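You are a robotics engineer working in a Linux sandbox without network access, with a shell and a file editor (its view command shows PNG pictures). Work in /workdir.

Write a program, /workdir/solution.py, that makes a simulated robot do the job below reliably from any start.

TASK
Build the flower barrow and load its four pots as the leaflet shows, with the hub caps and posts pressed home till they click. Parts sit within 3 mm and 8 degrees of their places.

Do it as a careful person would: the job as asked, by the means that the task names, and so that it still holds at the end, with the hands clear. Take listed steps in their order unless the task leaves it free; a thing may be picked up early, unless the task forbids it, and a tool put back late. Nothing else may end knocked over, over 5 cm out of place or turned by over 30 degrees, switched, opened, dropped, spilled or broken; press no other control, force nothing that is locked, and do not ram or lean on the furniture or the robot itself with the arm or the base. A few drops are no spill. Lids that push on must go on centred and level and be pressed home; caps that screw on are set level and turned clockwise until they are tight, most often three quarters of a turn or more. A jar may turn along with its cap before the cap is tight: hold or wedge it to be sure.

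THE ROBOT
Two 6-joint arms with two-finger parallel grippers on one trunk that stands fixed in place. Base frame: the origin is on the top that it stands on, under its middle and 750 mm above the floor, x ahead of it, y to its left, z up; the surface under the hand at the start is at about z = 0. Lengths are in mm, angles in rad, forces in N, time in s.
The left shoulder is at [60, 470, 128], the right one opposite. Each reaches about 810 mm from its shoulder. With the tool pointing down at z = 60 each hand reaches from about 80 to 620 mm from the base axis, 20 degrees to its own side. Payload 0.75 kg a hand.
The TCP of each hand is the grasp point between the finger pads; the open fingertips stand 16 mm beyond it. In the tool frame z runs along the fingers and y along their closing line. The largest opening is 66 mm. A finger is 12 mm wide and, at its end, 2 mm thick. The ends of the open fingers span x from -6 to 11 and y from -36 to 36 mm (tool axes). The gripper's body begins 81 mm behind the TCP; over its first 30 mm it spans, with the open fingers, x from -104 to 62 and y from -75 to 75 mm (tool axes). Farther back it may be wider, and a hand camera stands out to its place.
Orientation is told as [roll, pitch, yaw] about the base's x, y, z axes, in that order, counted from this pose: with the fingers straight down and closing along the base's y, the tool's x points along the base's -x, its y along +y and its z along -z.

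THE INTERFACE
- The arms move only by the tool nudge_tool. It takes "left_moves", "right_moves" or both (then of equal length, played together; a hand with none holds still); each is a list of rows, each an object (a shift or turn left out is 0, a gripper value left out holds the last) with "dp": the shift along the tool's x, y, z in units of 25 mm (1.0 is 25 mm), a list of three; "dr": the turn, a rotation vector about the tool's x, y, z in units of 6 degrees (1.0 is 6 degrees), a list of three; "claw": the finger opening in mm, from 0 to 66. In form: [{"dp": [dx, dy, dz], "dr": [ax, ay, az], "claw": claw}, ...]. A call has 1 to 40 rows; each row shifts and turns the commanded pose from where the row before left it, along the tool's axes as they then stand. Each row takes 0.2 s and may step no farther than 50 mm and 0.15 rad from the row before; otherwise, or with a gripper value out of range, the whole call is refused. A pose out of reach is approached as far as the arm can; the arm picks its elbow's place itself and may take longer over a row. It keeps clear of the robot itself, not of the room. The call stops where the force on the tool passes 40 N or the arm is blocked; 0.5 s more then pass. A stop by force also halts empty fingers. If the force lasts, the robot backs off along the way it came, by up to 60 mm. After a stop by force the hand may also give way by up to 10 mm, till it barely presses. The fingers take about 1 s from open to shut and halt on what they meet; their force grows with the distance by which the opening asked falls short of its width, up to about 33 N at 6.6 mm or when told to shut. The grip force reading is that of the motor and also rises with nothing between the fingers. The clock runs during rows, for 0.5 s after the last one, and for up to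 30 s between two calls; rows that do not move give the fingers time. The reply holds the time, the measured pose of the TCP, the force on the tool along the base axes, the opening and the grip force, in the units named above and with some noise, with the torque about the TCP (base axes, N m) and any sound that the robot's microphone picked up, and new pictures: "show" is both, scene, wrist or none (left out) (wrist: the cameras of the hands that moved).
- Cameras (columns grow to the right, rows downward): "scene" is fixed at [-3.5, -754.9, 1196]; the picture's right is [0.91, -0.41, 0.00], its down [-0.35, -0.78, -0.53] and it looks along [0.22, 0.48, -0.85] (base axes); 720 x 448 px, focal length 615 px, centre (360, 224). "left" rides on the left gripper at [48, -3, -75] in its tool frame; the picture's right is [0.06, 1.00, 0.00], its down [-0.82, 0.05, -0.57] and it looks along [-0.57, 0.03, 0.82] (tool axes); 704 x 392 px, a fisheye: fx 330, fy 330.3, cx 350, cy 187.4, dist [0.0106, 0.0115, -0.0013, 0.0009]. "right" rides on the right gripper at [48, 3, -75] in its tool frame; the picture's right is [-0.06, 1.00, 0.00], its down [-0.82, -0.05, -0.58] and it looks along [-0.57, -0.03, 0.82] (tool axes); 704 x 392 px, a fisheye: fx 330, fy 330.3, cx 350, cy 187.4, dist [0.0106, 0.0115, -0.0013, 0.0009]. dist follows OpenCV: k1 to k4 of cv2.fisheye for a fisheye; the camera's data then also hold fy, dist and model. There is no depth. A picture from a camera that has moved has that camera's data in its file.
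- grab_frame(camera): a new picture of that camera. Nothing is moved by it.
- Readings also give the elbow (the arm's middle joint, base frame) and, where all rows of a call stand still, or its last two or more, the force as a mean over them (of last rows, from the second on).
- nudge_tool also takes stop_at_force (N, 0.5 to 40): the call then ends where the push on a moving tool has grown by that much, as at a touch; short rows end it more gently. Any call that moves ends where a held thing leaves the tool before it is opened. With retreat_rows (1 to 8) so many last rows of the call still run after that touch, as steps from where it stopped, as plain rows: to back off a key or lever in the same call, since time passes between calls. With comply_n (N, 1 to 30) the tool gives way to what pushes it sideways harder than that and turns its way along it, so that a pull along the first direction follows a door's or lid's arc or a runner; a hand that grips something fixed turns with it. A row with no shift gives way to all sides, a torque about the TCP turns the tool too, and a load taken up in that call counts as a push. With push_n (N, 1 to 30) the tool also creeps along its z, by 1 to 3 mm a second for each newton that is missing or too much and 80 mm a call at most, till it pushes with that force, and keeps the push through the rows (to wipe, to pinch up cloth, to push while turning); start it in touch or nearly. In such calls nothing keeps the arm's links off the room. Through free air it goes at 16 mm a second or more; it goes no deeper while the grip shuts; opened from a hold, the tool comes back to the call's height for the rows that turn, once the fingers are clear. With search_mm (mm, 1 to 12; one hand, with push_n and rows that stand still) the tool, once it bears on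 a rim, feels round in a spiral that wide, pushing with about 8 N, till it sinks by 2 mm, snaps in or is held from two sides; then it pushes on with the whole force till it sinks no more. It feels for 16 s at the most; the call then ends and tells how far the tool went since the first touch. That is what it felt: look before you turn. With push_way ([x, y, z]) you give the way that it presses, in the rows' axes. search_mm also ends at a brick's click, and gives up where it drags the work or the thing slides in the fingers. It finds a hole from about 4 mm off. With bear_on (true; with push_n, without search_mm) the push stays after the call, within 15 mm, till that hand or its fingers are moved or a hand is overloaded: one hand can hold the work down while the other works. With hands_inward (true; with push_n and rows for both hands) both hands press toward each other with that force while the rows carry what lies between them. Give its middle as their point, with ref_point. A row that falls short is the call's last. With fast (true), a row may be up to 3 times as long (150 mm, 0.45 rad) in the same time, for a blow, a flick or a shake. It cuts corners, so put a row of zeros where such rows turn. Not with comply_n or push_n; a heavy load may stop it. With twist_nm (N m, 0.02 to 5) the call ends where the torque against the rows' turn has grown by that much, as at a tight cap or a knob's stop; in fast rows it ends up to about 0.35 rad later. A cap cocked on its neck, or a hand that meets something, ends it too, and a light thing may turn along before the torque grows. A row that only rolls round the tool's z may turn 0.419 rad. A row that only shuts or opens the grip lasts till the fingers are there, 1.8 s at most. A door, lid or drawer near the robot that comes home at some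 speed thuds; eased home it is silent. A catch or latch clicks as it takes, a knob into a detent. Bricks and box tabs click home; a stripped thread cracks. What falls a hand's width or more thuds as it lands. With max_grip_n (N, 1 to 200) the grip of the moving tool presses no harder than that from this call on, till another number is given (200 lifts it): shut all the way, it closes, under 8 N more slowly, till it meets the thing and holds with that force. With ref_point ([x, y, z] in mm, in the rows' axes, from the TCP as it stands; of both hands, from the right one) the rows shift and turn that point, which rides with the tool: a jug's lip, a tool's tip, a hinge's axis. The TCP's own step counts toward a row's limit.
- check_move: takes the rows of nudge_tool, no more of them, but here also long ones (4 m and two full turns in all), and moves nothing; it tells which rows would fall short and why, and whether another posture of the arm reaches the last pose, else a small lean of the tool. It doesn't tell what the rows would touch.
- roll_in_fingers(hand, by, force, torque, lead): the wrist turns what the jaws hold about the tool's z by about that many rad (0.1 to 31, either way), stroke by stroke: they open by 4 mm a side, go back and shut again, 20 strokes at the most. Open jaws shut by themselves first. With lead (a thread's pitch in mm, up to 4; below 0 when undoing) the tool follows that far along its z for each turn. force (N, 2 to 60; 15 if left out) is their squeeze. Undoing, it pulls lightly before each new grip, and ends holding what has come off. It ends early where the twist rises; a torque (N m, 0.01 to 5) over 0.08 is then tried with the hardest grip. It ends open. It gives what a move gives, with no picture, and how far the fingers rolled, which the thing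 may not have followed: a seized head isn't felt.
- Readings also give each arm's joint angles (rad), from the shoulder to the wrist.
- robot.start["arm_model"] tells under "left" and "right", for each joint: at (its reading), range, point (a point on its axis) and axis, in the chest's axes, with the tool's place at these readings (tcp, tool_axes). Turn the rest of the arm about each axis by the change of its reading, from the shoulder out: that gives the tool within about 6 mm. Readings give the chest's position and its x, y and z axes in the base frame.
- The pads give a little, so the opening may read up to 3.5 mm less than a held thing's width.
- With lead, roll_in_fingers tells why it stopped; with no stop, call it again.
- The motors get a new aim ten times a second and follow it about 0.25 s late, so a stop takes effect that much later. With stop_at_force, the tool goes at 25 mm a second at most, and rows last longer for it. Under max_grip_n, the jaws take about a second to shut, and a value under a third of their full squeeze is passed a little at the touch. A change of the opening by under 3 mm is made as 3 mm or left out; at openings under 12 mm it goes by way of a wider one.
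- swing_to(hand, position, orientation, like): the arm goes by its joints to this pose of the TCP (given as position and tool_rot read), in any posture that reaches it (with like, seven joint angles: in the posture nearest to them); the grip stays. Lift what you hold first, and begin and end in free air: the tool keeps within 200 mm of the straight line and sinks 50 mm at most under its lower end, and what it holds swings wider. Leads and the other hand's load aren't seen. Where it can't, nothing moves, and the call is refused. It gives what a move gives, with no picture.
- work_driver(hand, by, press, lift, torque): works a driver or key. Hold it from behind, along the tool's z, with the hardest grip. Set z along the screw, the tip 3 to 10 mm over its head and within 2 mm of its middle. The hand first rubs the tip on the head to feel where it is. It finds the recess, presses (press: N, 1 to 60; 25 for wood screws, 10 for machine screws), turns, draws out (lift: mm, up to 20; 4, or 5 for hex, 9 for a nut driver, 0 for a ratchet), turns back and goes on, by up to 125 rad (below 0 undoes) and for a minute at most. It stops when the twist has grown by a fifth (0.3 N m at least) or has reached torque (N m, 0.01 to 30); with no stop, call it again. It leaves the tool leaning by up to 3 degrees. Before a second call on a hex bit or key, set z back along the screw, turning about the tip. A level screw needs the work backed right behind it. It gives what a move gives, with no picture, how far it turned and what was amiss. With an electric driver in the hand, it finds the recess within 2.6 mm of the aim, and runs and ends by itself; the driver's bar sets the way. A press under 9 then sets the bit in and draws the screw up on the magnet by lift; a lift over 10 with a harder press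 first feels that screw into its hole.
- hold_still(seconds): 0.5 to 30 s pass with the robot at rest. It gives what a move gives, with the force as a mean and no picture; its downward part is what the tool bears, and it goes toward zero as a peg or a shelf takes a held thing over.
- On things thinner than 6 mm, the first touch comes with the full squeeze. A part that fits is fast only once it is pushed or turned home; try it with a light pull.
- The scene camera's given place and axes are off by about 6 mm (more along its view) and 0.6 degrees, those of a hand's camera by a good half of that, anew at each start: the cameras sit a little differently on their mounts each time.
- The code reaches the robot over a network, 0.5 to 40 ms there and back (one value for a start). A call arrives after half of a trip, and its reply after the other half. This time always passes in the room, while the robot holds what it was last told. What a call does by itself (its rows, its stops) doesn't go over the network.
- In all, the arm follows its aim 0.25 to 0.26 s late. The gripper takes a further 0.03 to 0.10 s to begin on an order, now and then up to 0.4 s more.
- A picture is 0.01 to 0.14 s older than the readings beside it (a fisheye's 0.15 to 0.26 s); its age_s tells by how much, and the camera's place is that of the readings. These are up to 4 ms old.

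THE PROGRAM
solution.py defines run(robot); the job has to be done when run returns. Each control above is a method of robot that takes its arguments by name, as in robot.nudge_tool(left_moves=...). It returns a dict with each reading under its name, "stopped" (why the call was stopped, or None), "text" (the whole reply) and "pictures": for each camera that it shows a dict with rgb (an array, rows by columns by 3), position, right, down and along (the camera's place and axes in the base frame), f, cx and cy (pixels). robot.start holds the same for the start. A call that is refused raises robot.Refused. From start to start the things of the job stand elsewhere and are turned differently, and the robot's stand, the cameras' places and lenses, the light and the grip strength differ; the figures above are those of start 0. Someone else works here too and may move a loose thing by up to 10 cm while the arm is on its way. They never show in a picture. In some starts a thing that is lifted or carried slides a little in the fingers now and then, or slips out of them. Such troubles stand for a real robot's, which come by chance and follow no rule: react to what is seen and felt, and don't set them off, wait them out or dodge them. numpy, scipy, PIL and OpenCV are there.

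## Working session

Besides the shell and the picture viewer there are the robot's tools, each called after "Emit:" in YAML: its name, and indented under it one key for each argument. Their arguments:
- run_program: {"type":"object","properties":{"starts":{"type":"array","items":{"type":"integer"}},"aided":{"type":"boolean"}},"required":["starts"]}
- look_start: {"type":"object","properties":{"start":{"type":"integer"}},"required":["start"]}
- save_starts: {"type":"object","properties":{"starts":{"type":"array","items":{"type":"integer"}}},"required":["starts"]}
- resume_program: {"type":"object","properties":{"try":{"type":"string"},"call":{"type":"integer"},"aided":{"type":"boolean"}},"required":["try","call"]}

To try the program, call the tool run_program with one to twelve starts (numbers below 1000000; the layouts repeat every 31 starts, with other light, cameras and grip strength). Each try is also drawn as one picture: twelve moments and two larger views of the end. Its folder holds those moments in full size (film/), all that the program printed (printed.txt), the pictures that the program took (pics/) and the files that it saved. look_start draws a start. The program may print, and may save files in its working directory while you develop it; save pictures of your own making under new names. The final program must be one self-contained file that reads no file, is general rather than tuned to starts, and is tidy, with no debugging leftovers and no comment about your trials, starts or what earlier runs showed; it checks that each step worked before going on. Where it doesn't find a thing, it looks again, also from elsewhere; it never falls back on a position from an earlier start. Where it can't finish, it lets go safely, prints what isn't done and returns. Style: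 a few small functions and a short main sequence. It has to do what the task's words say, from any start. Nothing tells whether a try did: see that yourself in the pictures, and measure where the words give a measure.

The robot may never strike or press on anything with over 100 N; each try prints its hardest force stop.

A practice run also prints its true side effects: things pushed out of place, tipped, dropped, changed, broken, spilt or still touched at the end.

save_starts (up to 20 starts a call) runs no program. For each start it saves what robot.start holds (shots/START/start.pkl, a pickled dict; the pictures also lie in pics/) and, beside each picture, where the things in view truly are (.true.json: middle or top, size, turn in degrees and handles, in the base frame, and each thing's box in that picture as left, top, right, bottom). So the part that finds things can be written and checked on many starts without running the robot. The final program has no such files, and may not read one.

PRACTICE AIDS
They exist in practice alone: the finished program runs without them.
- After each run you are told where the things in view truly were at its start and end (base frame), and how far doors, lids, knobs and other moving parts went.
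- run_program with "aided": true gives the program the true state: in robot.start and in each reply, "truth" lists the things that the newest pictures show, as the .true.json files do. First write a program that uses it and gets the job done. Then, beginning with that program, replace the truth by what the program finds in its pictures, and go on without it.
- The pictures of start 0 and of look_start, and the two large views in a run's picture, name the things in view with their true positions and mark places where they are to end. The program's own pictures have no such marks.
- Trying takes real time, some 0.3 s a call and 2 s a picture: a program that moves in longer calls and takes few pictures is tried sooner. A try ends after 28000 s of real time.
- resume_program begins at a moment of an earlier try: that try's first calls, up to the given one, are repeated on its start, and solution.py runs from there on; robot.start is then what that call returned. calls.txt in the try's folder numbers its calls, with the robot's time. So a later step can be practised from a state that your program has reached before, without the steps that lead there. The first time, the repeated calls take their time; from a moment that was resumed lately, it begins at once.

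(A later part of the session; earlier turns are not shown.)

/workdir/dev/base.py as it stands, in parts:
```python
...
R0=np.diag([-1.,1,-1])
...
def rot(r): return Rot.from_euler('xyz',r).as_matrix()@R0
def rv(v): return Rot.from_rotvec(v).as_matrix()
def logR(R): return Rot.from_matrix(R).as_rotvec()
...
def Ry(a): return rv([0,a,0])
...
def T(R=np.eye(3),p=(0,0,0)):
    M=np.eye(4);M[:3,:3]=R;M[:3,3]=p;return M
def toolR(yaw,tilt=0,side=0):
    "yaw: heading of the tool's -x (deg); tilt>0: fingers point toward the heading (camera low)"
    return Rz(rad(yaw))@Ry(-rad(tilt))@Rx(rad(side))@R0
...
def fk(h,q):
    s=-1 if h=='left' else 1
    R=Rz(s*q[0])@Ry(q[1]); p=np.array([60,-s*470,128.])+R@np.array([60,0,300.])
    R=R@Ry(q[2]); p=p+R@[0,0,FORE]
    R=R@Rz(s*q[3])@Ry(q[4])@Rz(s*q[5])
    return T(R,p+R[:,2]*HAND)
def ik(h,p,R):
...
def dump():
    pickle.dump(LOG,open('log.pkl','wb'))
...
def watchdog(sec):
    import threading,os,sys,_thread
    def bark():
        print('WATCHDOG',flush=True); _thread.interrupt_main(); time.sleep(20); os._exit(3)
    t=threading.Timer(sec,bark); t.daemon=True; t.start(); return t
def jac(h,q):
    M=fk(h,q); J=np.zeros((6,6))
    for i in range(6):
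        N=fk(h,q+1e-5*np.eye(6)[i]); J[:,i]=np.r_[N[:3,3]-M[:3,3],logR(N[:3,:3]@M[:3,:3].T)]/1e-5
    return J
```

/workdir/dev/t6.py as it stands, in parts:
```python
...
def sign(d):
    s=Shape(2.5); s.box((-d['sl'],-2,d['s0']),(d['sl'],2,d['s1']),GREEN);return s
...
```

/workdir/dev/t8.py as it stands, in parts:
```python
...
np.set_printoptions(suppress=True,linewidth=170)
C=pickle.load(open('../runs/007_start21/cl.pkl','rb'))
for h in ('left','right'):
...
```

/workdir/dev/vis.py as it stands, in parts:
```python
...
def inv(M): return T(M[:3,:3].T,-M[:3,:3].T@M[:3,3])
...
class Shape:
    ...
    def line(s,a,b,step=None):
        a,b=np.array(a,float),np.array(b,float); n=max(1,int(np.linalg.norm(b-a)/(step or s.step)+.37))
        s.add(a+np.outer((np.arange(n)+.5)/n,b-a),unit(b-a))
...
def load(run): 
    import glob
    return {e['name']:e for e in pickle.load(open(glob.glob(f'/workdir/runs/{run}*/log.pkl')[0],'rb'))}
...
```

View /workdir/v/a.png

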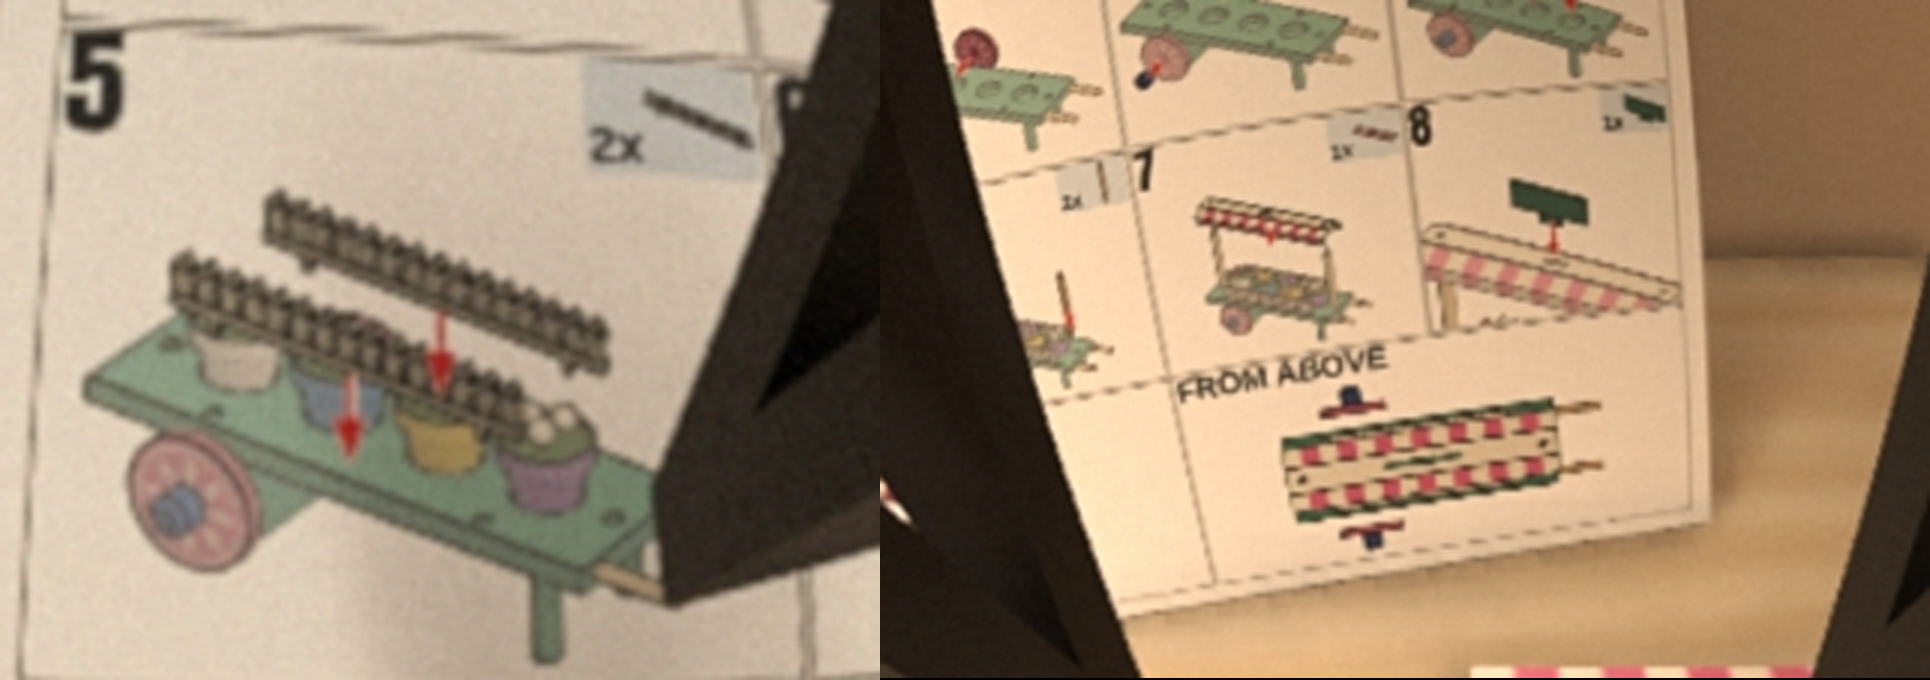

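```bash
cd /workdir; cat solution.py; python - <<'E'
import pickle
c=pickle.load(open('runs/007_start21/cl.pkl','rb'))
print(type(c),len(c)); print(c[0])
E
cat runs/007_start21/calls.txt | head -8 | cut -c1-400; cat dev/t10.py; python - <<'E'
import pickle
s=pickle.load(open('/workdir/shots/0/start.pkl','rb'))
print(s.keys()); print(s['text'][:3000]); print(s['arm_model'])
E
```

```text
import sys; sys.path.insert(0,'/workdir/dev')
from base import *
def run(robot):
    rng=np.random.default_rng(1)
    L=CArm(robot,'left');A=CArm(robot,'right');CL=[]
    def rec(H,o): CL.append(dict(h=H.h,cp=H.cp,cR=H.cR,p=H.p,R=H.R,q=H.q,F=o.get(H.h+'_mean force',o[H.h+'_force']),M=o[H.h+'_moment'],t=o['t']))
    park={'left':[280,420,300],'right':[280,-420,300]}
    for H in (L,A): H.go(park[H.h],toolR(0),pad=2)
    for H,names in ((L,['barrow body','drilled']),(A,['barrow body','striped'])):
        n=0
        while n<26:
            c=np.array(things(robot,names[n//16])[0]['centre'])
            R=toolR(rng.uniform(-140,140)+(-30 if H is L else 30),rng.uniform(-35,45),rng.uniform(-20,20));a=rad(20)
            p=c-R@(np.array([48,0,-75.])+rng.uniform(220,380)*np.array([-np.sin(a),0,np.cos(a)]))
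            if not(150<p[0]<(370 if abs(p[1])<330 else 480) and 190<p[2]<300): continue
            v=logR(H.cR.T@R)
            if np.linalg.norm(v)>1.8: continue
            qs=[ik(H.h,H.cp+f*(p-H.cp),H.cR@rv(v*f)) for f in np.linspace(0,1,15)]
            if any(q is None for q in qs): continue
            qs=np.array(qs)
            if (qs<LIM[:,0]+.1).any() or (qs>LIM[:,1]-.1).any() or abs(np.diff(qs,axis=0)).max()>.3 or qs[:,2].min()<.5: continue
            rec(H,H.go(p,R,pad=3));H.snap('%s_%s_%d'%(H.h,names[n//16][:3],n));n+=1
            for k in range(3):
                rec(H,H.go(H.cp+rng.normal(0,5,3),H.cR@rv(rng.normal(0,.015,3)),pad=3))
        H.go(park[H.h],pad=2)
    dump();pickle.dump(CL,open('cl.pkl','wb'))
<class 'list'> 208
{'h': 'left', 'cp': array([198.68540265,  43.95065337, 216.16570824]), 'cR': array([[-0.12726139,  0.9665931 ,  0.22249116],
       [ 0.99167179,  0.11951836,  0.04798348],
       [ 0.01978872,  0.22674465, -0.97375319]]), 'p': array([199.4,  45.6, 218.5]), 'R': array([[-0.12842795,  0.96510657,  0.22820072],
       [ 0.99162003,  0.12172091,  0.04328677],
       [ 0.01399954,  0.23184763, -0.97265137]]), 'q': array([ 1.358,  0.293,  1.23 , -0.236,  1.613, -0.096]), 'F': [-0.65, 4.16, -1.84], 'M': [-0.09, 0.04, -0.04], 't': 11.1}
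1 3.4 s nudge_tool
2 6.7 s nudge_tool
3 11.1 s nudge_tool
4 11.8 s nudge_tool
5 13.1 s nudge_tool
6 14.5 s nudge_tool
7 15.8 s nudge_tool
8 18.2 s nudge_tool
from vis import *
from scipy.optimize import least_squares
np.set_printoptions(suppress=True,linewidth=170)
O=pickle.load(open('kin.pkl','rb'))
def grav(h,q):
    def pot(q):
        s=-1 if h=='left' else 1; M=fk(h,q); R=Ry(q[1]); e=128+(R@[60,0,300])[2]; w=M[2,3]-200*M[2,2]
        return 9.81e-3*(.8*(128+e)/2+.9*(e+w)/2+.9*(w+80*M[2,2]))
    return np.array([(pot(q+1e-5*np.eye(6)[i])-pot(q))/1e-5 for i in range(6)])
for s in (21,14,3):
  for h in ('left','right'):
    o=[e for e in O if e['s']==s and e['h']==h and e['q']>.68]
    if len(o)<7: continue
    q=[ik(h,e['tool'][:3,3],e['tool'][:3,:3]) for e in o];G=[grav(h,x) for x in q];names=sorted({e['n'] for e in o})
    for mode in ('none','off','off+g','off+g+base'):
        def res(x):
            r=[]
            for e,qq,g in zip(o,q,G):
                dq=x[:6]*(mode!='none')+('g' in mode)*(x[6:12]*g)
                k=names.index(e['n']);y=x[18+3*k:21+3*k]
                B=twist(x[12:18]*[1,1,1,.01,.01,.01]*('base' in mode))
                d=untwist(inv(e['W']@twist(np.r_[y[:2],0,0,0,y[2]*.01]))@B@fk(h,qq+dq*.01)@e['he']@e['M']);r.append(d*[1,1,1,200,200,200])
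            return np.r_[np.ravel(r),x[:12]*.1,x[12:18]*.3,x[18:]*3]
        f=least_squares(res,np.zeros(18+3*len(names)),loss='soft_l1');r=f.fun[:6*len(o)].reshape(-1,6)
        print(s,h,len(o),mode,'rms',(np.sqrt((r**2).mean(0))*[1,1,1,.286,.286,.286]).round(2),(f.x[:6]*.573).round(2),(f.x[[7,8,9,10]]*.573).round(2),f.x[12:18].round(1) if 'base' in mode else '')
dict_keys(['stopped', 'text', 't', 'left_position', 'left_tool_rot', 'left_force', 'left_moment', 'left_grip_width', 'left_finger_force', 'left_joint angles', 'left_elbow', 'right_position', 'right_tool_rot', 'right_force', 'right_moment', 'right_grip_width', 'right_finger_force', 'right_joint angles', 'right_elbow', 'chest position', 'chest axes', 'pictures', 'arm_model'])
t: 0.0
left_position: [299.9, 188.9, 293.6]
left_tool_rot: [0.009, 0.007, -0.002]
left_force: [0.4, 0.0, -0.2]
left_moment: [-0.02, -0.02, -0.03]
left_grip_width: 65.9
left_finger_force: 0.1
left_joint angles: [0.864, 0.07, 0.0, 1.265, 0.0, 1.819, 0.862]
left_elbow: [111.9, 409.1, 422.9]
right_position: [342.0, -92.5, 246.1]
right_tool_rot: [-0.012, 0.009, 0.0]
right_force: [0.7, -1.0, 0.3]
right_moment: [0.02, 0.0, 0.01]
right_grip_width: 65.9
right_finger_force: 0.0
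right_joint angles: [0.929, 0.445, 0.0, 0.881, 0.0, 1.831, 0.929]
right_elbow: [169.9, -323.0, 372.9]
chest position: [0.1, -0.0, 128.1]
chest axes: [[1.0, 0.0, 0.0], [0.0, 1.0, 0.0], [0.0, 0.0, 1.0]]
{'left': {'at': [0.86411, 0.06981, 0.0, 1.26501, 0.00035, 1.81846, 0.86202], 'range': [[-3.05433, 3.05433], [-1.81514, 1.22173], [0.0, 0.0], [0.03491, 3.10669], [-3.05433, 3.05433], [-1.8326, 2.19911], [-3.05433, 3.05433]], 'point': [[60.0, 470.0, -48.0], [60.0, 470.0, 0.0], [60.0, 470.0, 0.0], [112.1, 408.9, 295.2], [238.4, 261.0, 341.9], [301.5, 187.1, 365.3], [300.7, 188.0, 260.6]], 'axis': [[0.0, 0.0, -1.0], [0.7606, 0.6493, 0.0], [0.0, 0.0, 0.0], [0.7606, 0.6493, 0.0], [-0.6313, 0.7395, -0.2338], [0.7606, 0.6492, -0.0004], [0.0079, -0.0087, 0.9999]], 'slides': [False, False, False, False, False, False, False], 'tcp': [300.0, 188.8, 165.6], 'tool_axes': [[-1.0, 0.0015, 0.0071], [0.0015, 1.0, 0.0087], [-0.0071, 0.0087, -0.9999]]}, 'right': {'at': [0.92921, 0.44558, 0.0, 0.88104, 0.00017, 1.83015, 0.92852], 'range': [[-3.05433, 3.05433], [-1.81514, 1.22173], [0.0, 0.0], [0.03491, 3.10669], [-3.05433, 3.05433], [-1.8326, 2.19911], [-3.05433, 3.05433]], 'point': [[60.0, -470.0, -48.0], [60.0, -470.0, 0.0], [60.0, -470.0, 0.0], [169.6, -323.4, 245.1], [285.7, -167.9, 293.4], [343.8, -90.1, 317.6], [342.8, -91.4, 212.8]], 'axis': [[0.0, 0.0, 1.0], [-0.8011, 0.5985, 0.0], [0.0, 0.0, 0.0], [-0.8011, 0.5985, 0.0], [0.5808, 0.7774, 0.2416], [-0.8011, 0.5985, 0.0001], [-0.0093, -0.0122, -0.9999]], 'slides': [False, False, False, False, False, False, False], 'tcp': [342.0, -92.6, 117.8], 'tool_axes': [[-1.0, 0.0001, 0.0085], [0.0, 0.9999, -0.0122], [-0.0085, -0.0122, -0.9999]]}}
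```

```bash
cd /workdir/dev; cat > t11.py <<'E'
from base import *
import matplotlib; matplotlib.use('Agg'); import matplotlib.pyplot as plt
C=pickle.load(open('../runs/007_start21/cl.pkl','rb'))
def grav(h,q):
    def pot(q):
        M=fk(h,q); R=Ry(q[1]); e=128+(R@[60,0,300])[2]; w=M[2,3]-200*M[2,2]
        return 9.81e-3*(.8*(128+e)/2+.9*(e+w)/2+.9*(w+80*M[2,2]))
    return np.array([(pot(q+1e-5*np.eye(6)[i])-pot(q))/1e-5 for i in range(6)])
fig,ax=plt.subplots(4,6,figsize=(22,13))
for r,h in enumerate(('left','right')):
    c=[e for e in C if e['h']==h]
    qc=np.array([ik(h,e['cp'],e['cR']) for e in c]); q=np.array([ik(h,e['p'],e['R']) for e in c]); G=np.array([grav(h,x) for x in q])
    lag=(qc-q)[1:]*1e3; dq=np.diff(q,axis=0)*1e3; G=G[1:]
    for j in range(6):
        ax[2*r,j].scatter(np.arcsinh(dq[:,j]/3),lag[:,j],s=9); ax[2*r,j].grid(); ax[2*r,j].set_title(f'{h} j{j+1}')
        ax[2*r+1,j].scatter(G[:,j] if j not in(0,5) else q[1:,j],lag[:,j],s=9,c=np.where(dq[:,j]>3,'r',np.where(dq[:,j]<-3,'b','y'))); ax[2*r+1,j].grid()
plt.tight_layout();plt.savefig('../v/a.png',dpi=80)
E
python t11.py
```

```text
Traceback (most recent call last):
  File "/workdir/dev/t11.py", line 2, in <module>
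    import matplotlib; matplotlib.use('Agg'); import matplotlib.pyplot as plt
    ^^^^^^^^^^^^^^^^^
ModuleNotFoundError: No module named 'matplotlib'
```

View /workdir/v/a.png

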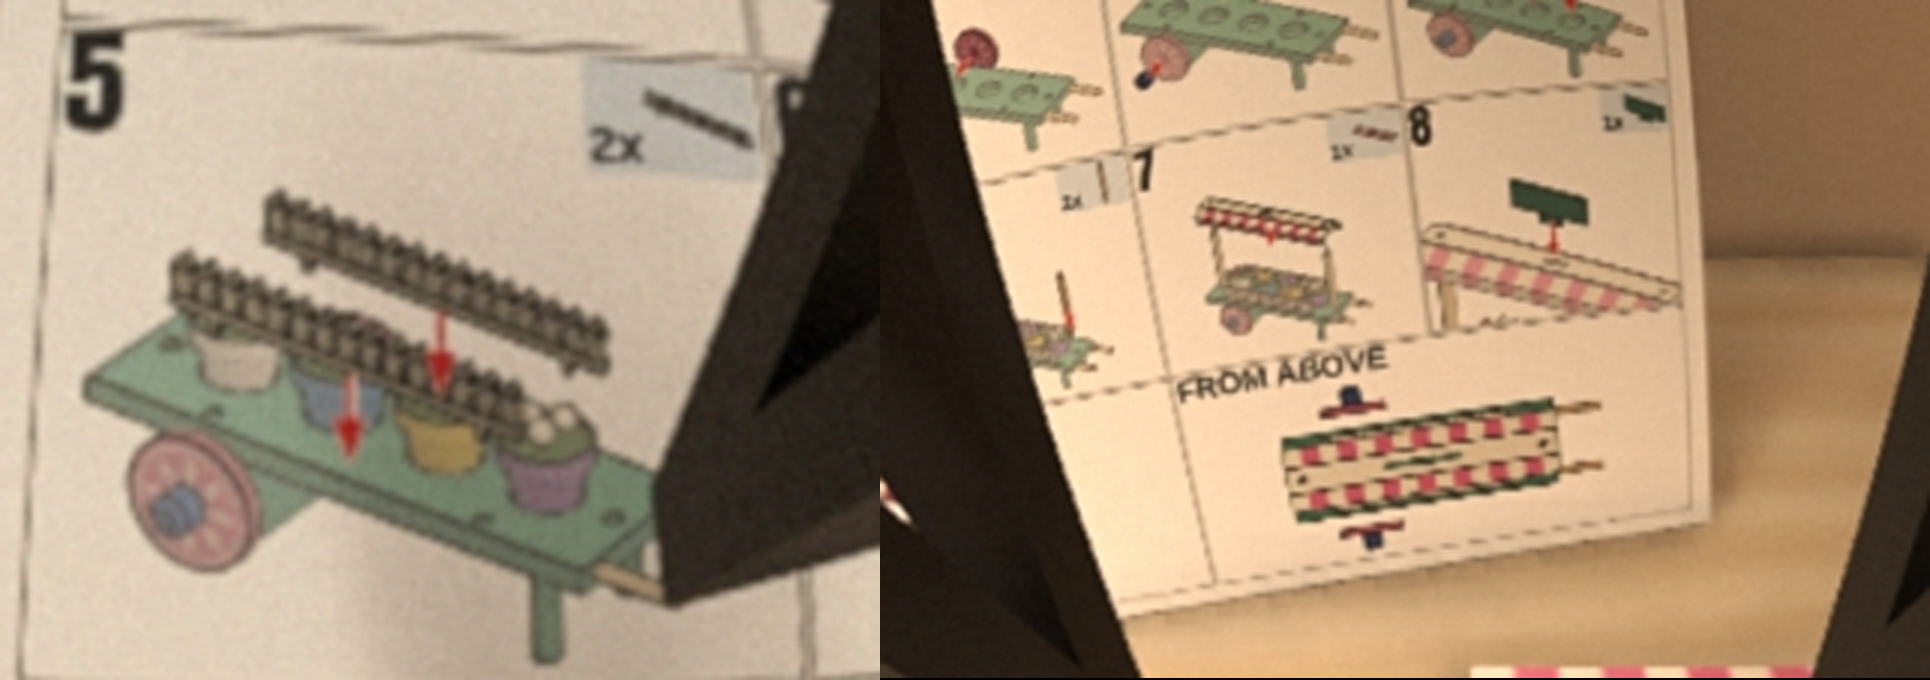

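```bash
cd /workdir/dev; cat > plot.py <<'E'
import cv2,numpy as np
def scat(x,y,c=None,title='',W=300,H=230,line=False):
    x,y=np.asarray(x,float),np.asarray(y,float); im=np.full((H,W,3),255,np.uint8)
    x0,x1,y0,y1=x.min(),x.max()+1e-9,y.min(),y.max()+1e-9
    f=lambda a,b:(int(35+(a-x0)/(x1-x0)*(W-45)),int(H-18-(b-y0)/(y1-y0)*(H-35)))
    cv2.line(im,f(x0,0),f(x1,0),(200,200,200));cv2.line(im,f(0,y0),f(0,y1),(200,200,200))
    for i in range(len(x)):
        cv2.circle(im,f(x[i],y[i]),2,tuple(int(k) for k in (c[i] if c is not None else (0,0,0))),-1)
        if line and i: cv2.line(im,f(x[i-1],y[i-1]),f(x[i],y[i]),(150,150,150))
    for t,p in ((title,(90,12)),('%.3g'%y1,(0,22)),('%.3g'%y0,(0,H-20)),('%.3g'%x0,(30,H-3)),('%.3g'%x1,(W-45,H-3))): cv2.putText(im,t,p,0,.4,(0,0,0))
    return im
def grid(ims,cols,f='/workdir/v/a.png'):
    while len(ims)%cols: ims.append(ims[0]*0)
    cv2.imwrite(f,np.vstack([np.hstack(ims[i:i+cols]) for i in range(0,len(ims),cols)]))
E
cat > t11.py <<'E'
from base import *
from plot import *
C=pickle.load(open('../runs/007_start21/cl.pkl','rb'))
def grav(h,q):
    def pot(q):
        M=fk(h,q); R=Ry(q[1]); e=128+(R@[60,0,300])[2]; w=M[2,3]-200*M[2,2]
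        return 9.81e-3*(.8*(128+e)/2+.9*(e+w)/2+.9*(w+80*M[2,2]))
    return np.array([(pot(q+1e-5*np.eye(6)[i])-pot(q))/1e-5 for i in range(6)])
ims=[]
for r,h in enumerate(('left','right')):
    c=[e for e in C if e['h']==h]
    qc=np.array([ik(h,e['cp'],e['cR']) for e in c]); q=np.array([ik(h,e['p'],e['R']) for e in c]); G=np.array([grav(h,x) for x in q])
    lag=(qc-q)[1:]*1e3; dq=np.diff(q,axis=0)*1e3; G=G[1:]
    for j in range(6): ims.append(scat(np.arcsinh(dq[:,j]/3),lag[:,j],title=f'{h} j{j+1}'))
    for j in range(6): ims.append(scat(G[:,j] if j not in(0,5) else q[1:,j],lag[:,j],[(0,0,255) if d>3 else (255,0,0) if d<-3 else (0,200,200) for d in dq[:,j]]))
grid(ims,6)
E
python t11.py
```

```text
(no output)
```

View /workdir/v/a.png

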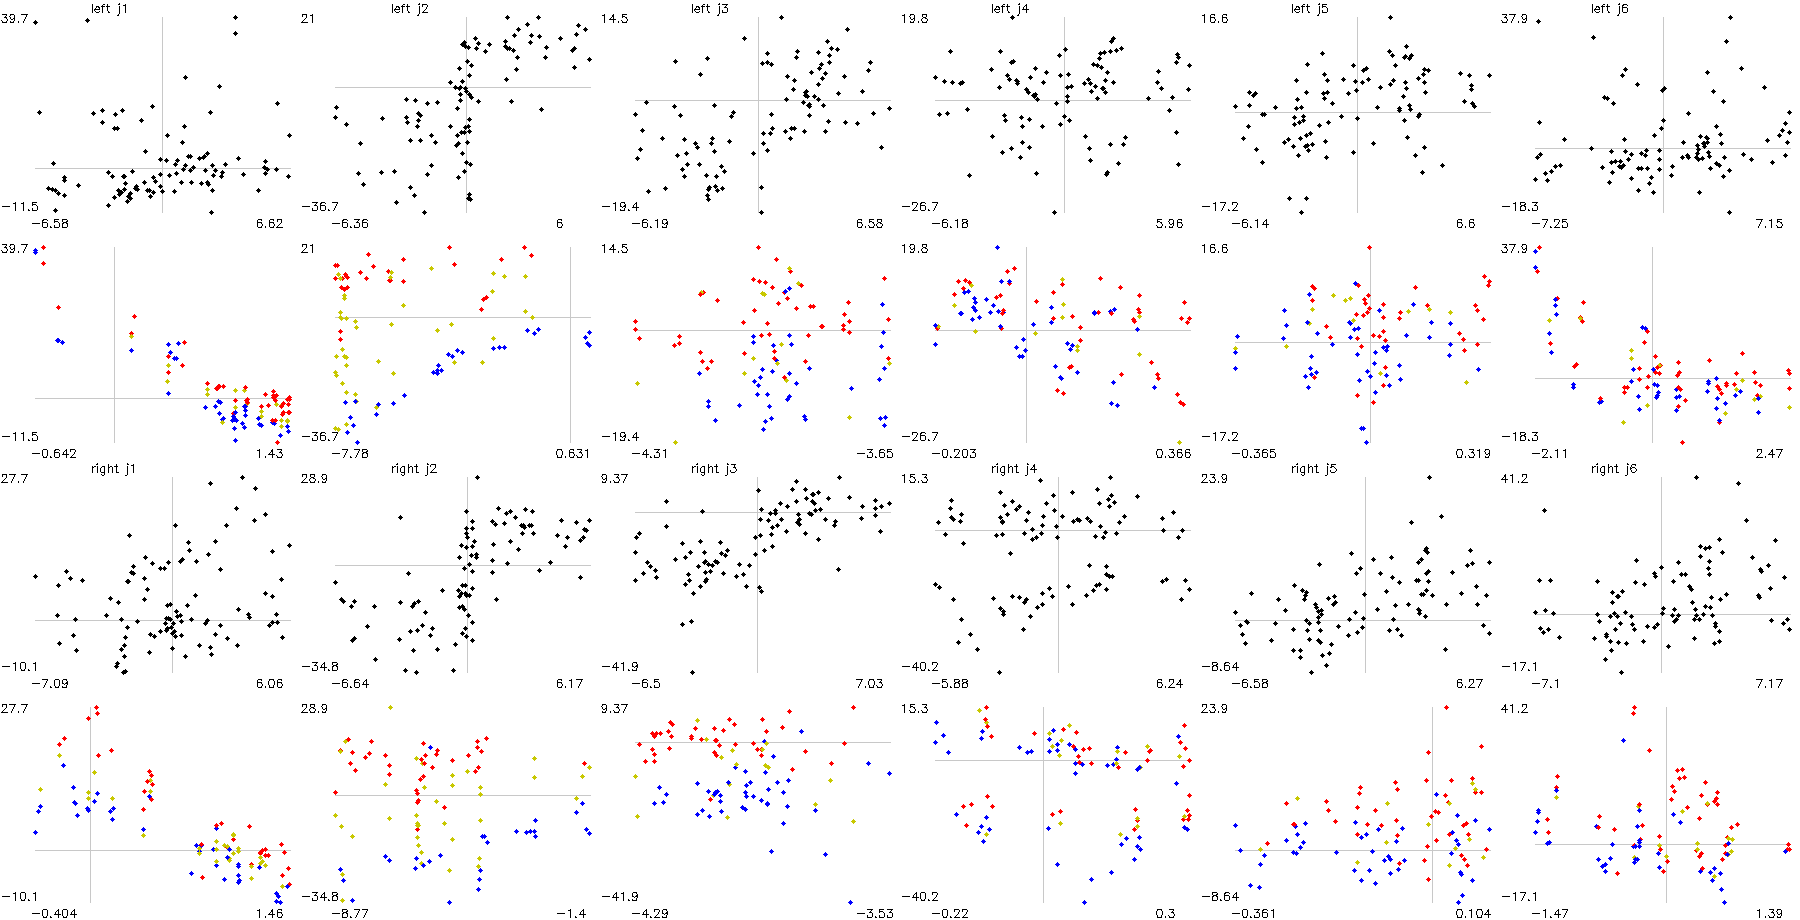

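```bash
cd /workdir/dev; cat > t11.py <<'E'
from vis import *
from plot import *
from scipy.optimize import least_squares
C=pickle.load(open('../runs/007_start21/cl.pkl','rb'))
S=pickle.load(open('../shots/21/start.pkl','rb'))
def grav(h,q):
    def pot(q):
        M=fk(h,q); R=Ry(q[1]); e=128+(R@[60,0,300])[2]; w=M[2,3]-200*M[2,2]
        return 9.81e-3*(.8*(128+e)/2+.9*(e+w)/2+.9*(w+80*M[2,2]))
    return np.array([(pot(q+1e-5*np.eye(6)[i])-pot(q))/1e-5 for i in range(6)])
ims=[]
for r,h in enumerate(('left','right')):
    c=[e for e in C if e['h']==h]
    q=np.array([ik(h,e['p'],e['R']) for e in c]); G=np.array([grav(h,x) for x in q])[1:]; dq=np.diff(q,axis=0)*1e3
    M0=T(rot(S[h+'_tool_rot']),S[h+'_position'])
    def lagf(x):
        X=T(rv(x[3:6]*.01)@M0[:3,:3],M0[:3,3]+x[:3])@inv(M0)
        qc=np.array([ik(h,*(lambda M:(M[:3,3],M[:3,:3]))(X@T(e['cR'],e['cp']))) for e in c]); return (qc-q)[1:]*1e3
    def res(x):
        lag=lagf(x); a=x[6:].reshape(4,6); s=np.sign(dq)
        return ((lag-(a[0]+a[1]*G+s*(a[2]+a[3]*abs(G))))*(abs(dq)>2)).ravel().tolist()+list(x*.1)
    f=least_squares(res,np.zeros(30),loss='soft_l1',f_scale=2); print(h,S[h+'_tool_rot'],f.x[:6].round(2));print(f.x[6:].reshape(4,6).round(2))
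    lag=lagf(f.x)
    for j in range(6): ims.append(scat(np.arcsinh(dq[:,j]/3),lag[:,j],title=f'{h} j{j+1}'))
    for j in range(6): ims.append(scat(G[:,j] if j not in(0,5) else q[1:,j],lag[:,j],[(0,0,255) if d>3 else (255,0,0) if d<-3 else (0,200,200) for d in dq[:,j]]))
grid(ims,6)
E
python t11.py
```

```text
left [0.008, 0.005, 0.002] [-0.7   0.41  8.28 -1.85 -1.26  0.07]
[[ -0.1   -3.32  31.34   0.59   1.44   0.84]
 [  0.     2.6   10.27  13.57   1.55   0.  ]
 [  2.7    8.39 -14.83   2.63   2.21   2.77]
 [  0.     1.59   5.48  -3.63   8.49   0.  ]]
right [-0.009, 0.008, 0.002] [-1.49 -1.93  8.82  1.83 -1.1   0.05]
[[  0.03 -11.81  -9.29  -0.54   5.33  -0.24]
 [ -0.     1.96  -0.32  13.15   1.68   0.  ]
 [  3.25   7.37   1.57   0.9    2.51   2.8 ]
 [ -0.     1.51   1.38   5.71  -2.46   0.  ]]
```

View /workdir/v/a.png

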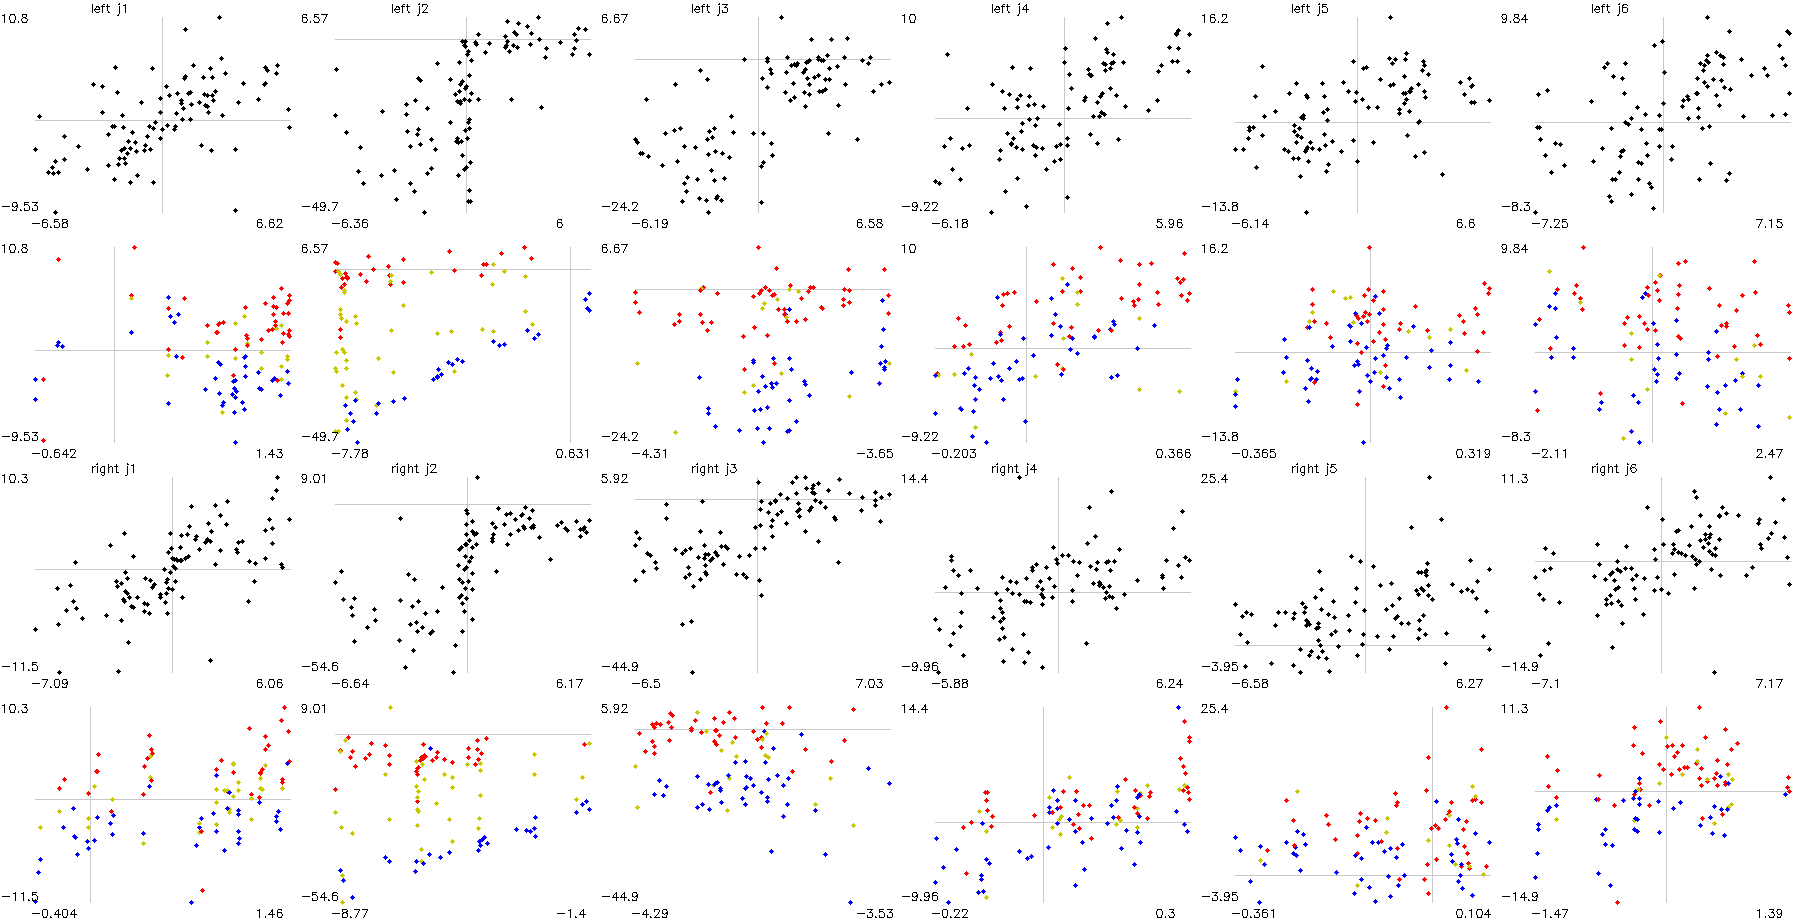

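```bash
cd /workdir; cat > solution.py <<'E'
import sys; sys.path.insert(0,'/workdir/dev')
from vis import *
H=('left','right')
def rows_to(A,B,n):
    v=logR(A[:3,:3].T@B[:3,:3]); d=(B[:3,3]-A[:3,3])/n; R=A[:3,:3]; out=[]
    for i in range(n):
        out.append({'dp':list(R.T@d/25),'dr':list(np.degrees(v/n)/6)}); R=R@rv(v/n)
    return out
def run(robot):
    watchdog(600); D=[]; rng=np.random.default_rng(0)
    cmd={}; o=robot.start
    def read(o,h): 
        M=T(rot(o[h+'_tool_rot']),o[h+'_position']); return ik(h,M[:3,3],M[:3,:3])
    def rec(tag,o): D.append(dict(tag=tag,c={h:cmd[h].copy() for h in cmd},o={k:v for k,v in o.items() if k not in('pictures','truth')}))
    home={'left':T(toolR(-20),(270,130,190)),'right':T(toolR(20),(270,-130,190))}
    for h in H:
        M=home[h]; o=robot.swing_to(hand=h,position=list(M[:3,3]),orientation=list(Rot.from_matrix(M[:3,:3]@R0).as_euler('xyz'))); cmd[h]=ik(h,M[:3,3],M[:3,:3]); rec('swing',o)
        print(o['text'][:900] if h=='right' else '')
    def step(tag,dq,n=1,pad=0):
        k={}
        for h in H:
            k[h+'_moves']=rows_to(fk(h,cmd[h]),fk(h,cmd[h]+dq[h]),n)+[{}]*pad; cmd[h]=cmd[h]+dq[h]
        o=robot.nudge_tool(**k); rec(tag,o); return o
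    one=lambda x:{h:np.ones(6)*x for h in H}
    step('pre',one(-.05),2); step('pre',one(.05),2)
    for i in range(4): step('ramp',one(0))
    for i in range(14): step('ramp',one(.001))
    for i in range(26): step('ramp',one(-.002))
    for i in range(8): step('ramp',one(-.001))
    for i in range(4): o=step('ramp',one(0))
    W={h:np.array([3,18,8,2,3,3])*1e-3 for h in H}; edge={h:-np.ones(6) for h in H}
    base={h:read(o,h) for h in H}
    for trial in range(12):
        goal={h:base[h]+np.linalg.solve(jac(h,base[h]),np.r_[rng.normal(0,4,3),rng.normal(0,.01,3)]) for h in H}; line=''
        for it in range(6):
            q={h:read(o,h) for h in H}; dc={}
            for h in H:
                d=goal[h]-q[h]; act=abs(d)>np.array([.4,.4,.6,1,1,2])*1e-3
                dc[h]=act*(d+.85*(np.sign(d)-edge[h])*W[h])
            o=step('loop',dc)
            for h in H:
                dq=read(o,h)-q[h]; edge[h]=np.clip(edge[h]+(dc[h]-dq)/W[h],-1,1); edge[h]=np.where((abs(dq)>.0015)&(dq*dc[h]>0),np.sign(dq),edge[h])
                line+=' %.1f'%np.linalg.norm(fk(h,goal[h])[:3,3]-o[h+'_position'])
            line+=' |'
        print(line)
    pickle.dump(D,open('d.pkl','wb'))
E
```

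```text
(no output)
```

Emit:
run_program:
  starts: [14]
  aided: true

```text
start 14: the program ran to its end; ended at 97 s after 132 calls; force stops 0; side effects: none; picture: runs/008_start14/film.png
truly, at the start (base frame, mm): barrow body middle [295.0, -1.0, 27.0], turned -90.0 degrees; pink wheel middle [413.0, 319.0, 37.0], turned -109.0 degrees; picket rail middle [256.0, 332.0, 28.0], turned -109.0 degrees; pink wheel middle [385.0, 238.0, 37.0], turned -109.0 degrees; picket rail middle [298.0, 317.0, 28.0], turned -109.0 degrees; white flower pot middle [383.0, -104.0, 25.0], turned -121.0 degrees; blue flower pot middle [51.0, -299.0, 25.0], turned -51.0 degrees; yellow flower pot middle [165.0, -66.0, 25.0], turned -149.0 degrees; purple flower pot middle [242.0, -372.0, 25.0], turned -18.0 degrees; striped awning middle [398.0, -277.0, 12.0], turned -97.0 degrees; shop sign middle [333.0, 250.0, 28.0], turned -109.0 degrees; hub cap middle [252.0, -178.0, 8.0], turned -108.0 degrees; awning post middle [368.0, 350.0, 74.0], turned -109.0 degrees; hub cap middle [194.0, -186.0, 8.0], turned -14.0 degrees; awning post middle [350.0, 299.0, 74.0], turned -109.0 degrees; drilled block middle [327.0, 307.0, 10.0], turned -109.0 degrees
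truly, at the end (base frame, mm): barrow body middle [295.0, -1.0, 27.0], turned -90.0 degrees; pink wheel middle [413.0, 319.0, 37.0], turned -109.0 degrees; picket rail middle [256.0, 332.0, 28.0], turned -109.0 degrees; pink wheel middle [385.0, 238.0, 37.0], turned -109.0 degrees; picket rail middle [298.0, 317.0, 28.0], turned -109.0 degrees; white flower pot middle [383.0, -104.0, 25.0], turned -121.0 degrees; blue flower pot middle [51.0, -299.0, 25.0], turned -51.0 degrees; yellow flower pot middle [165.0, -66.0, 25.0], turned -149.0 degrees; purple flower pot middle [242.0, -372.0, 25.0], turned -18.0 degrees; striped awning middle [398.0, -277.0, 12.0], turned -97.0 degrees; shop sign middle [333.0, 250.0, 28.0], turned -109.0 degrees; hub cap middle [252.0, -178.0, 8.0], turned -108.0 degrees; awning post middle [368.0, 350.0, 74.0], turned -109.0 degrees; hub cap middle [194.0, -186.0, 8.0], turned -14.0 degrees; awning post middle [350.0, 299.0, 74.0], turned -109.0 degrees; drilled block middle [327.0, 307.0, 10.0], turned -109.0 degrees

t: 2.2
left_position: [271.7, 129.2, 176.1]
left_tool_rot: [0.022, 0.029, -0.344]
left_force: [1.8, -3.7, 0.6]
left_moment: [0.06, 0.02, -0.01]
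left_grip_width: 65.9
left_finger_force: 0.1
left_joint angles: [1.014, 0.176, 0.0, 1.52, 0.0, 1.484, 0.67]
left_elbow: [118.9, 375.9, 413.1]
right_position: [272.2, -129.1, 175.5]
right_tool_rot: [-0.026, 0.032, 0.342]
right_force: [2.9, 3.2, 0.8]
right_moment: [-0.08, 0.07, -0.01]
right_grip_width: 65.9
right_finger_force: 0.2
right_joint angles: [1.014, 0.18, 0.0, 1.517, 0.0, 1.487, 0.672]
right_elbow: [119.0, -375.1, 413.1]
chest position: [0.3, 0.0, 127.9]
chest axes: [[1.0, 0.0, 0.0], [0.0, 1.0, 0.0], [0.0, 0.0, 1.0]]
 2.0 1.6 | 0.5 1.3 | 0.3 3.8 | 1.4 1.0 | 2.2 2.7 | 1.0 1.3 |
 1.8 2.8 | 1.4 0.5 | 1.4 1.0 | 1.4 1.8 | 1.0 1.4 | 0.9 1.9 |
 2.6 0.9 | 1.4 2.2 | 2.4 1.4 | 0.7 0.7 | 1.7 0.8 | 0.9 1.2 |
 3.7 3.4 | 2.5 1.1 | 3.1 2.3 | 1.0 0.5 | 1.8 0.3 | 2.2 0.3 |
 0.9 1.6 | 1.3 0.7 | 1.6 1.6 | 1.4 0.9 | 1.9 2.1 | 1.1 1.6 |
 0.9 1.8 | 0.5 2.0 | 0.9 2.5 | 1.5 2.1 | 0.3 0.4 | 0.8 0.7 |
 0.8 1.9 | 0.6 0.7 | 1.5 1.4 | 1.0 1.6 | 1.1 0.9 | 0.7 1.3 |
 3.9 3.3 | 2.1 1.5 | 2.1 2.1 | 1.2 2.2 | 1.1 1.7 | 0.7 0.5 |
 3.4 1.2 | 2.2 2.2 | 0.8 1.6 | 1.0 1.0 | 0.8 0.7 | 0.7 2.2 |
 3.0 1.4 | 1.8 2.3 | 1.5 1.6 | 1.3 1.6 | 1.7 2.1 | 2.5 2.4 |
 1.3 1.4 | 1.7 1.3 | 0.9 1.8 | 0.9 1.4 | 0.5 1.4 | 1.1 0.6 |
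 0.6 1.5 | 0.5 1.0 | 0.6 0.9 | 1.3 0.8 | 1.0 0.9 | 0.8 3.1 |
```

```bash
cd /workdir/dev; cat > t12.py <<'E'
from vis import *
from plot import *
D=pickle.load(open('../runs/008_start14/d.pkl','rb'))
ims=[]
for h in ('left','right'):
    r=[e for e in D if e['tag']=='ramp']
    c=np.array([e['c'][h] for e in r]); q=np.array([ik(h,e['o'][h+'_position'],rot(e['o'][h+'_tool_rot'])) for e in r]); qj=np.array([np.delete(e['o'][h+'_joint angles'],2) for e in r])
    for j in range(6): ims.append(scat((c-c[0])[:,j]*1e3,(qj-c[0])[:,j]*1e3,title=f'{h} j{j+1}',line=True))
    for j in range(6): ims.append(scat(np.arange(len(c)),(c-q)[:,j]*1e3,title=f'{h} lag ik j{j+1}',line=True))
grid(ims,6)
E
python t12.py
```

```text
(no output)
```

View /workdir/v/a.png

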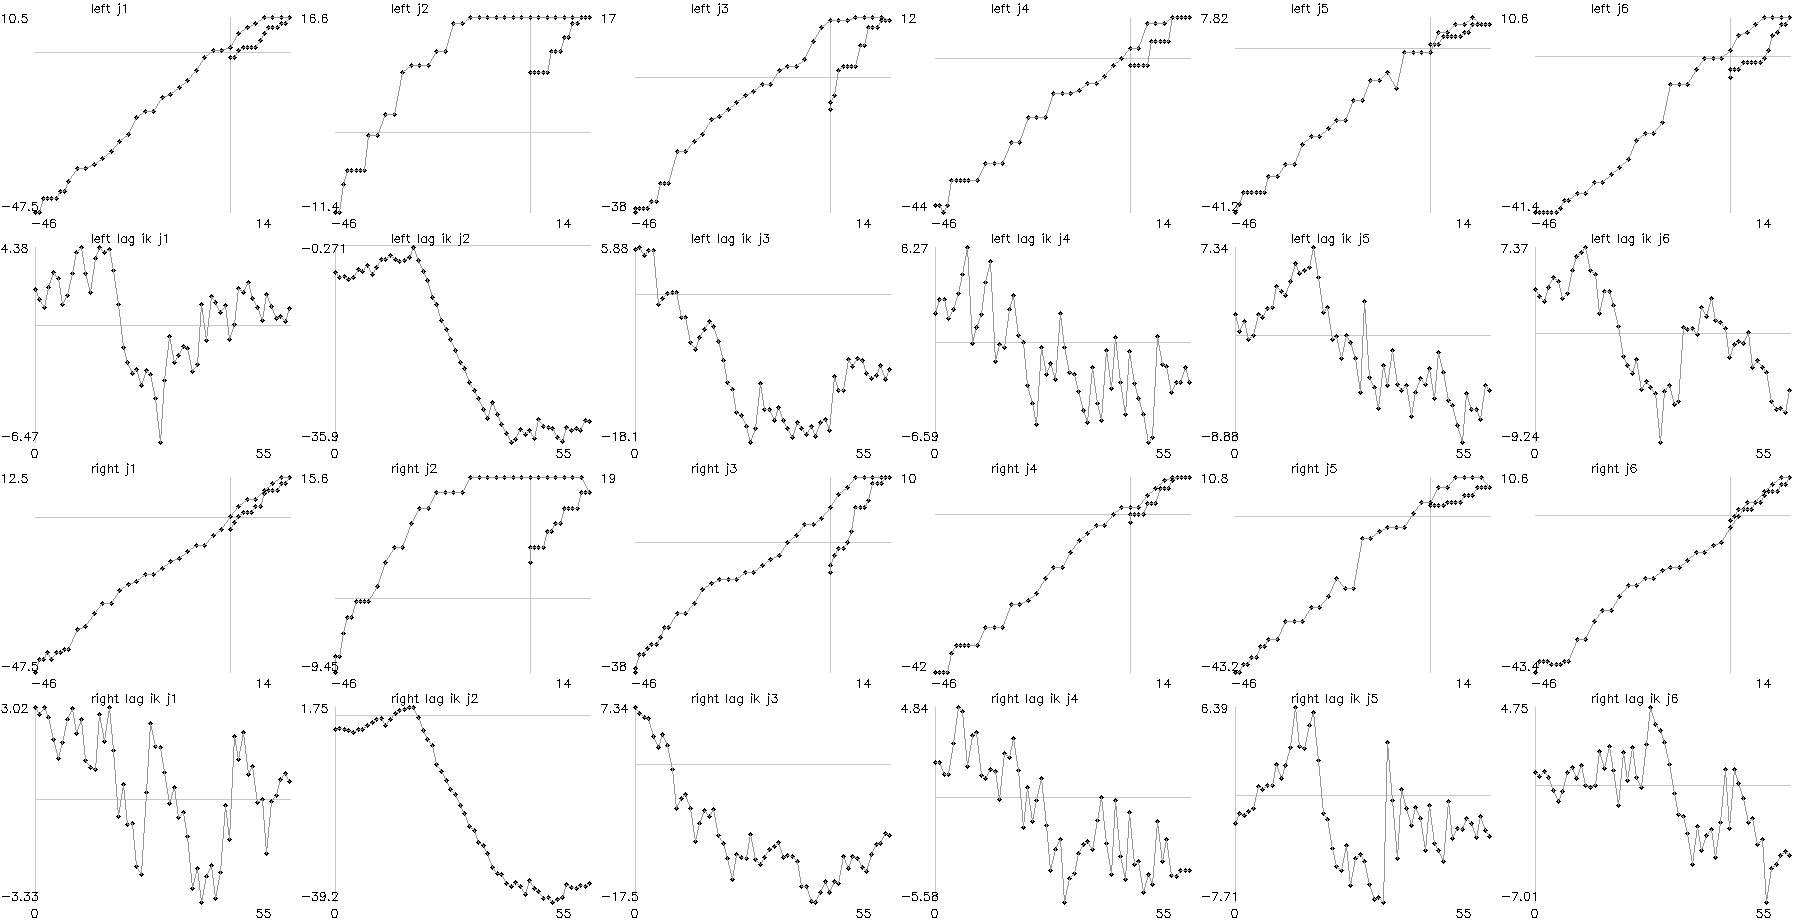

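```bash
cd /workdir; cat > solution.py <<'E'
import sys; sys.path.insert(0,'/workdir/dev')
from vis import *
H=('left','right')
def rows_to(A,B,n):
    v=logR(A[:3,:3].T@B[:3,:3]); d=(B[:3,3]-A[:3,3])/n; R=A[:3,:3]; out=[]
    for i in range(n):
        out.append({'dp':list(R.T@d/25),'dr':list(np.degrees(v/n)/6)}); R=R@rv(v/n)
    return out
def run(robot):
    watchdog(900); D=[]; cmd={}
    def rec(tag,o): D.append(dict(tag=tag,c={h:cmd[h].copy() for h in cmd},o={k:v for k,v in o.items() if k not in('truth',)}))
    def swing(h,M):
        o=robot.swing_to(hand=h,position=list(M[:3,3]),orientation=list(Rot.from_matrix(M[:3,:3]@R0).as_euler('xyz'))); cmd[h]=M; rec('swing',o); return o
    def go(h,M,tag='go',claw=None,pad=0,**k):
        n=int(max(1,np.ceil(np.linalg.norm(M[:3,3]-cmd[h][:3,3])/25),np.ceil(np.linalg.norm(logR(M[:3,:3].T@cmd[h][:3,:3]))/.12)))
        r=rows_to(cmd[h],M,n)+[{}]*pad
        if claw is not None: r[0]['claw']=claw
        o=robot.nudge_tool(**{h+'_moves':r},**k); cmd[h]=M; rec(tag,o)
        if o['stopped']: print(tag,o['stopped'])
        return o
    swing('right',T(toolR(0),(250,-170,200))); swing('left',T(toolR(-30),(250,200,280)))
    rec('he',robot.grab_frame(camera='left'))
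    go('left',T(toolR(-90,75),(250,60,350)))
    for yaw in (0,-45,-90,0,45,90,135,180):
        go('right',T(toolR(yaw),(250,-170,200))); rec('sil%d'%yaw,robot.grab_frame(camera='left'))
    go('right',T(toolR(90),(250,-170,200)),claw=0,pad=5); rec('silshut',robot.grab_frame(camera='left'))
    go('right',T(toolR(0),(250,-170,200))); rec('silshut0',robot.grab_frame(camera='left'))
    go('left',T(toolR(-30),(250,300,280)))
    # stiffness: press on the table
    for name,R,p in (('v',toolR(20),(300,-115)),('t',toolR(60,35),(300,-115))):
        go('right',T(R,(*p,120))); go('right',T(R,(*p,40)),name+'hover',pad=2)
        for z in (20,10,0,-10,-20,-30,-40): o=go('right',T(R,(*p,z)),name+'press',pad=3)
        M=cmd['right']; q=ik('right',M[:3,3],M[:3,:3])
        for j in range(5):
            for d in (.02,-.02,0): o=go('right',fk('right',q+d*np.eye(6)[j]),name+'poke',pad=3)
        for z in (-30,-20,-10,0,10,20,40): o=go('right',T(R,(*p,z)),name+'lift',pad=3)
    print(o['text'])
    R=toolR(20); go('right',T(R,(300,-115,60))); go('right',T(R,(300,-115,30)))
    o=go('right',T(R,(300,-115,-20)),'stop',stop_at_force=5); print(o['text'][:200],o['right_position'],o['right_force'])
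    for i in range(2): o=go('right',cmd['right'],'still',pad=2); print(o['right_position'],o['right_force'])
    o=go('right',cmd['right'],'push',pad=10,push_n=15); print(o['text'][:200],o['right_position'],o['right_force'])
    o=go('right',cmd['right'],'still',pad=2); print(o['right_position'],o['right_force'])
    o=go('right',T(p=(0,0,60))@cmd['right'],'up'); print(o['right_position'],o['right_force'])
    pickle.dump(D,open('d.pkl','wb'))
E
```

```text
(no output)
```

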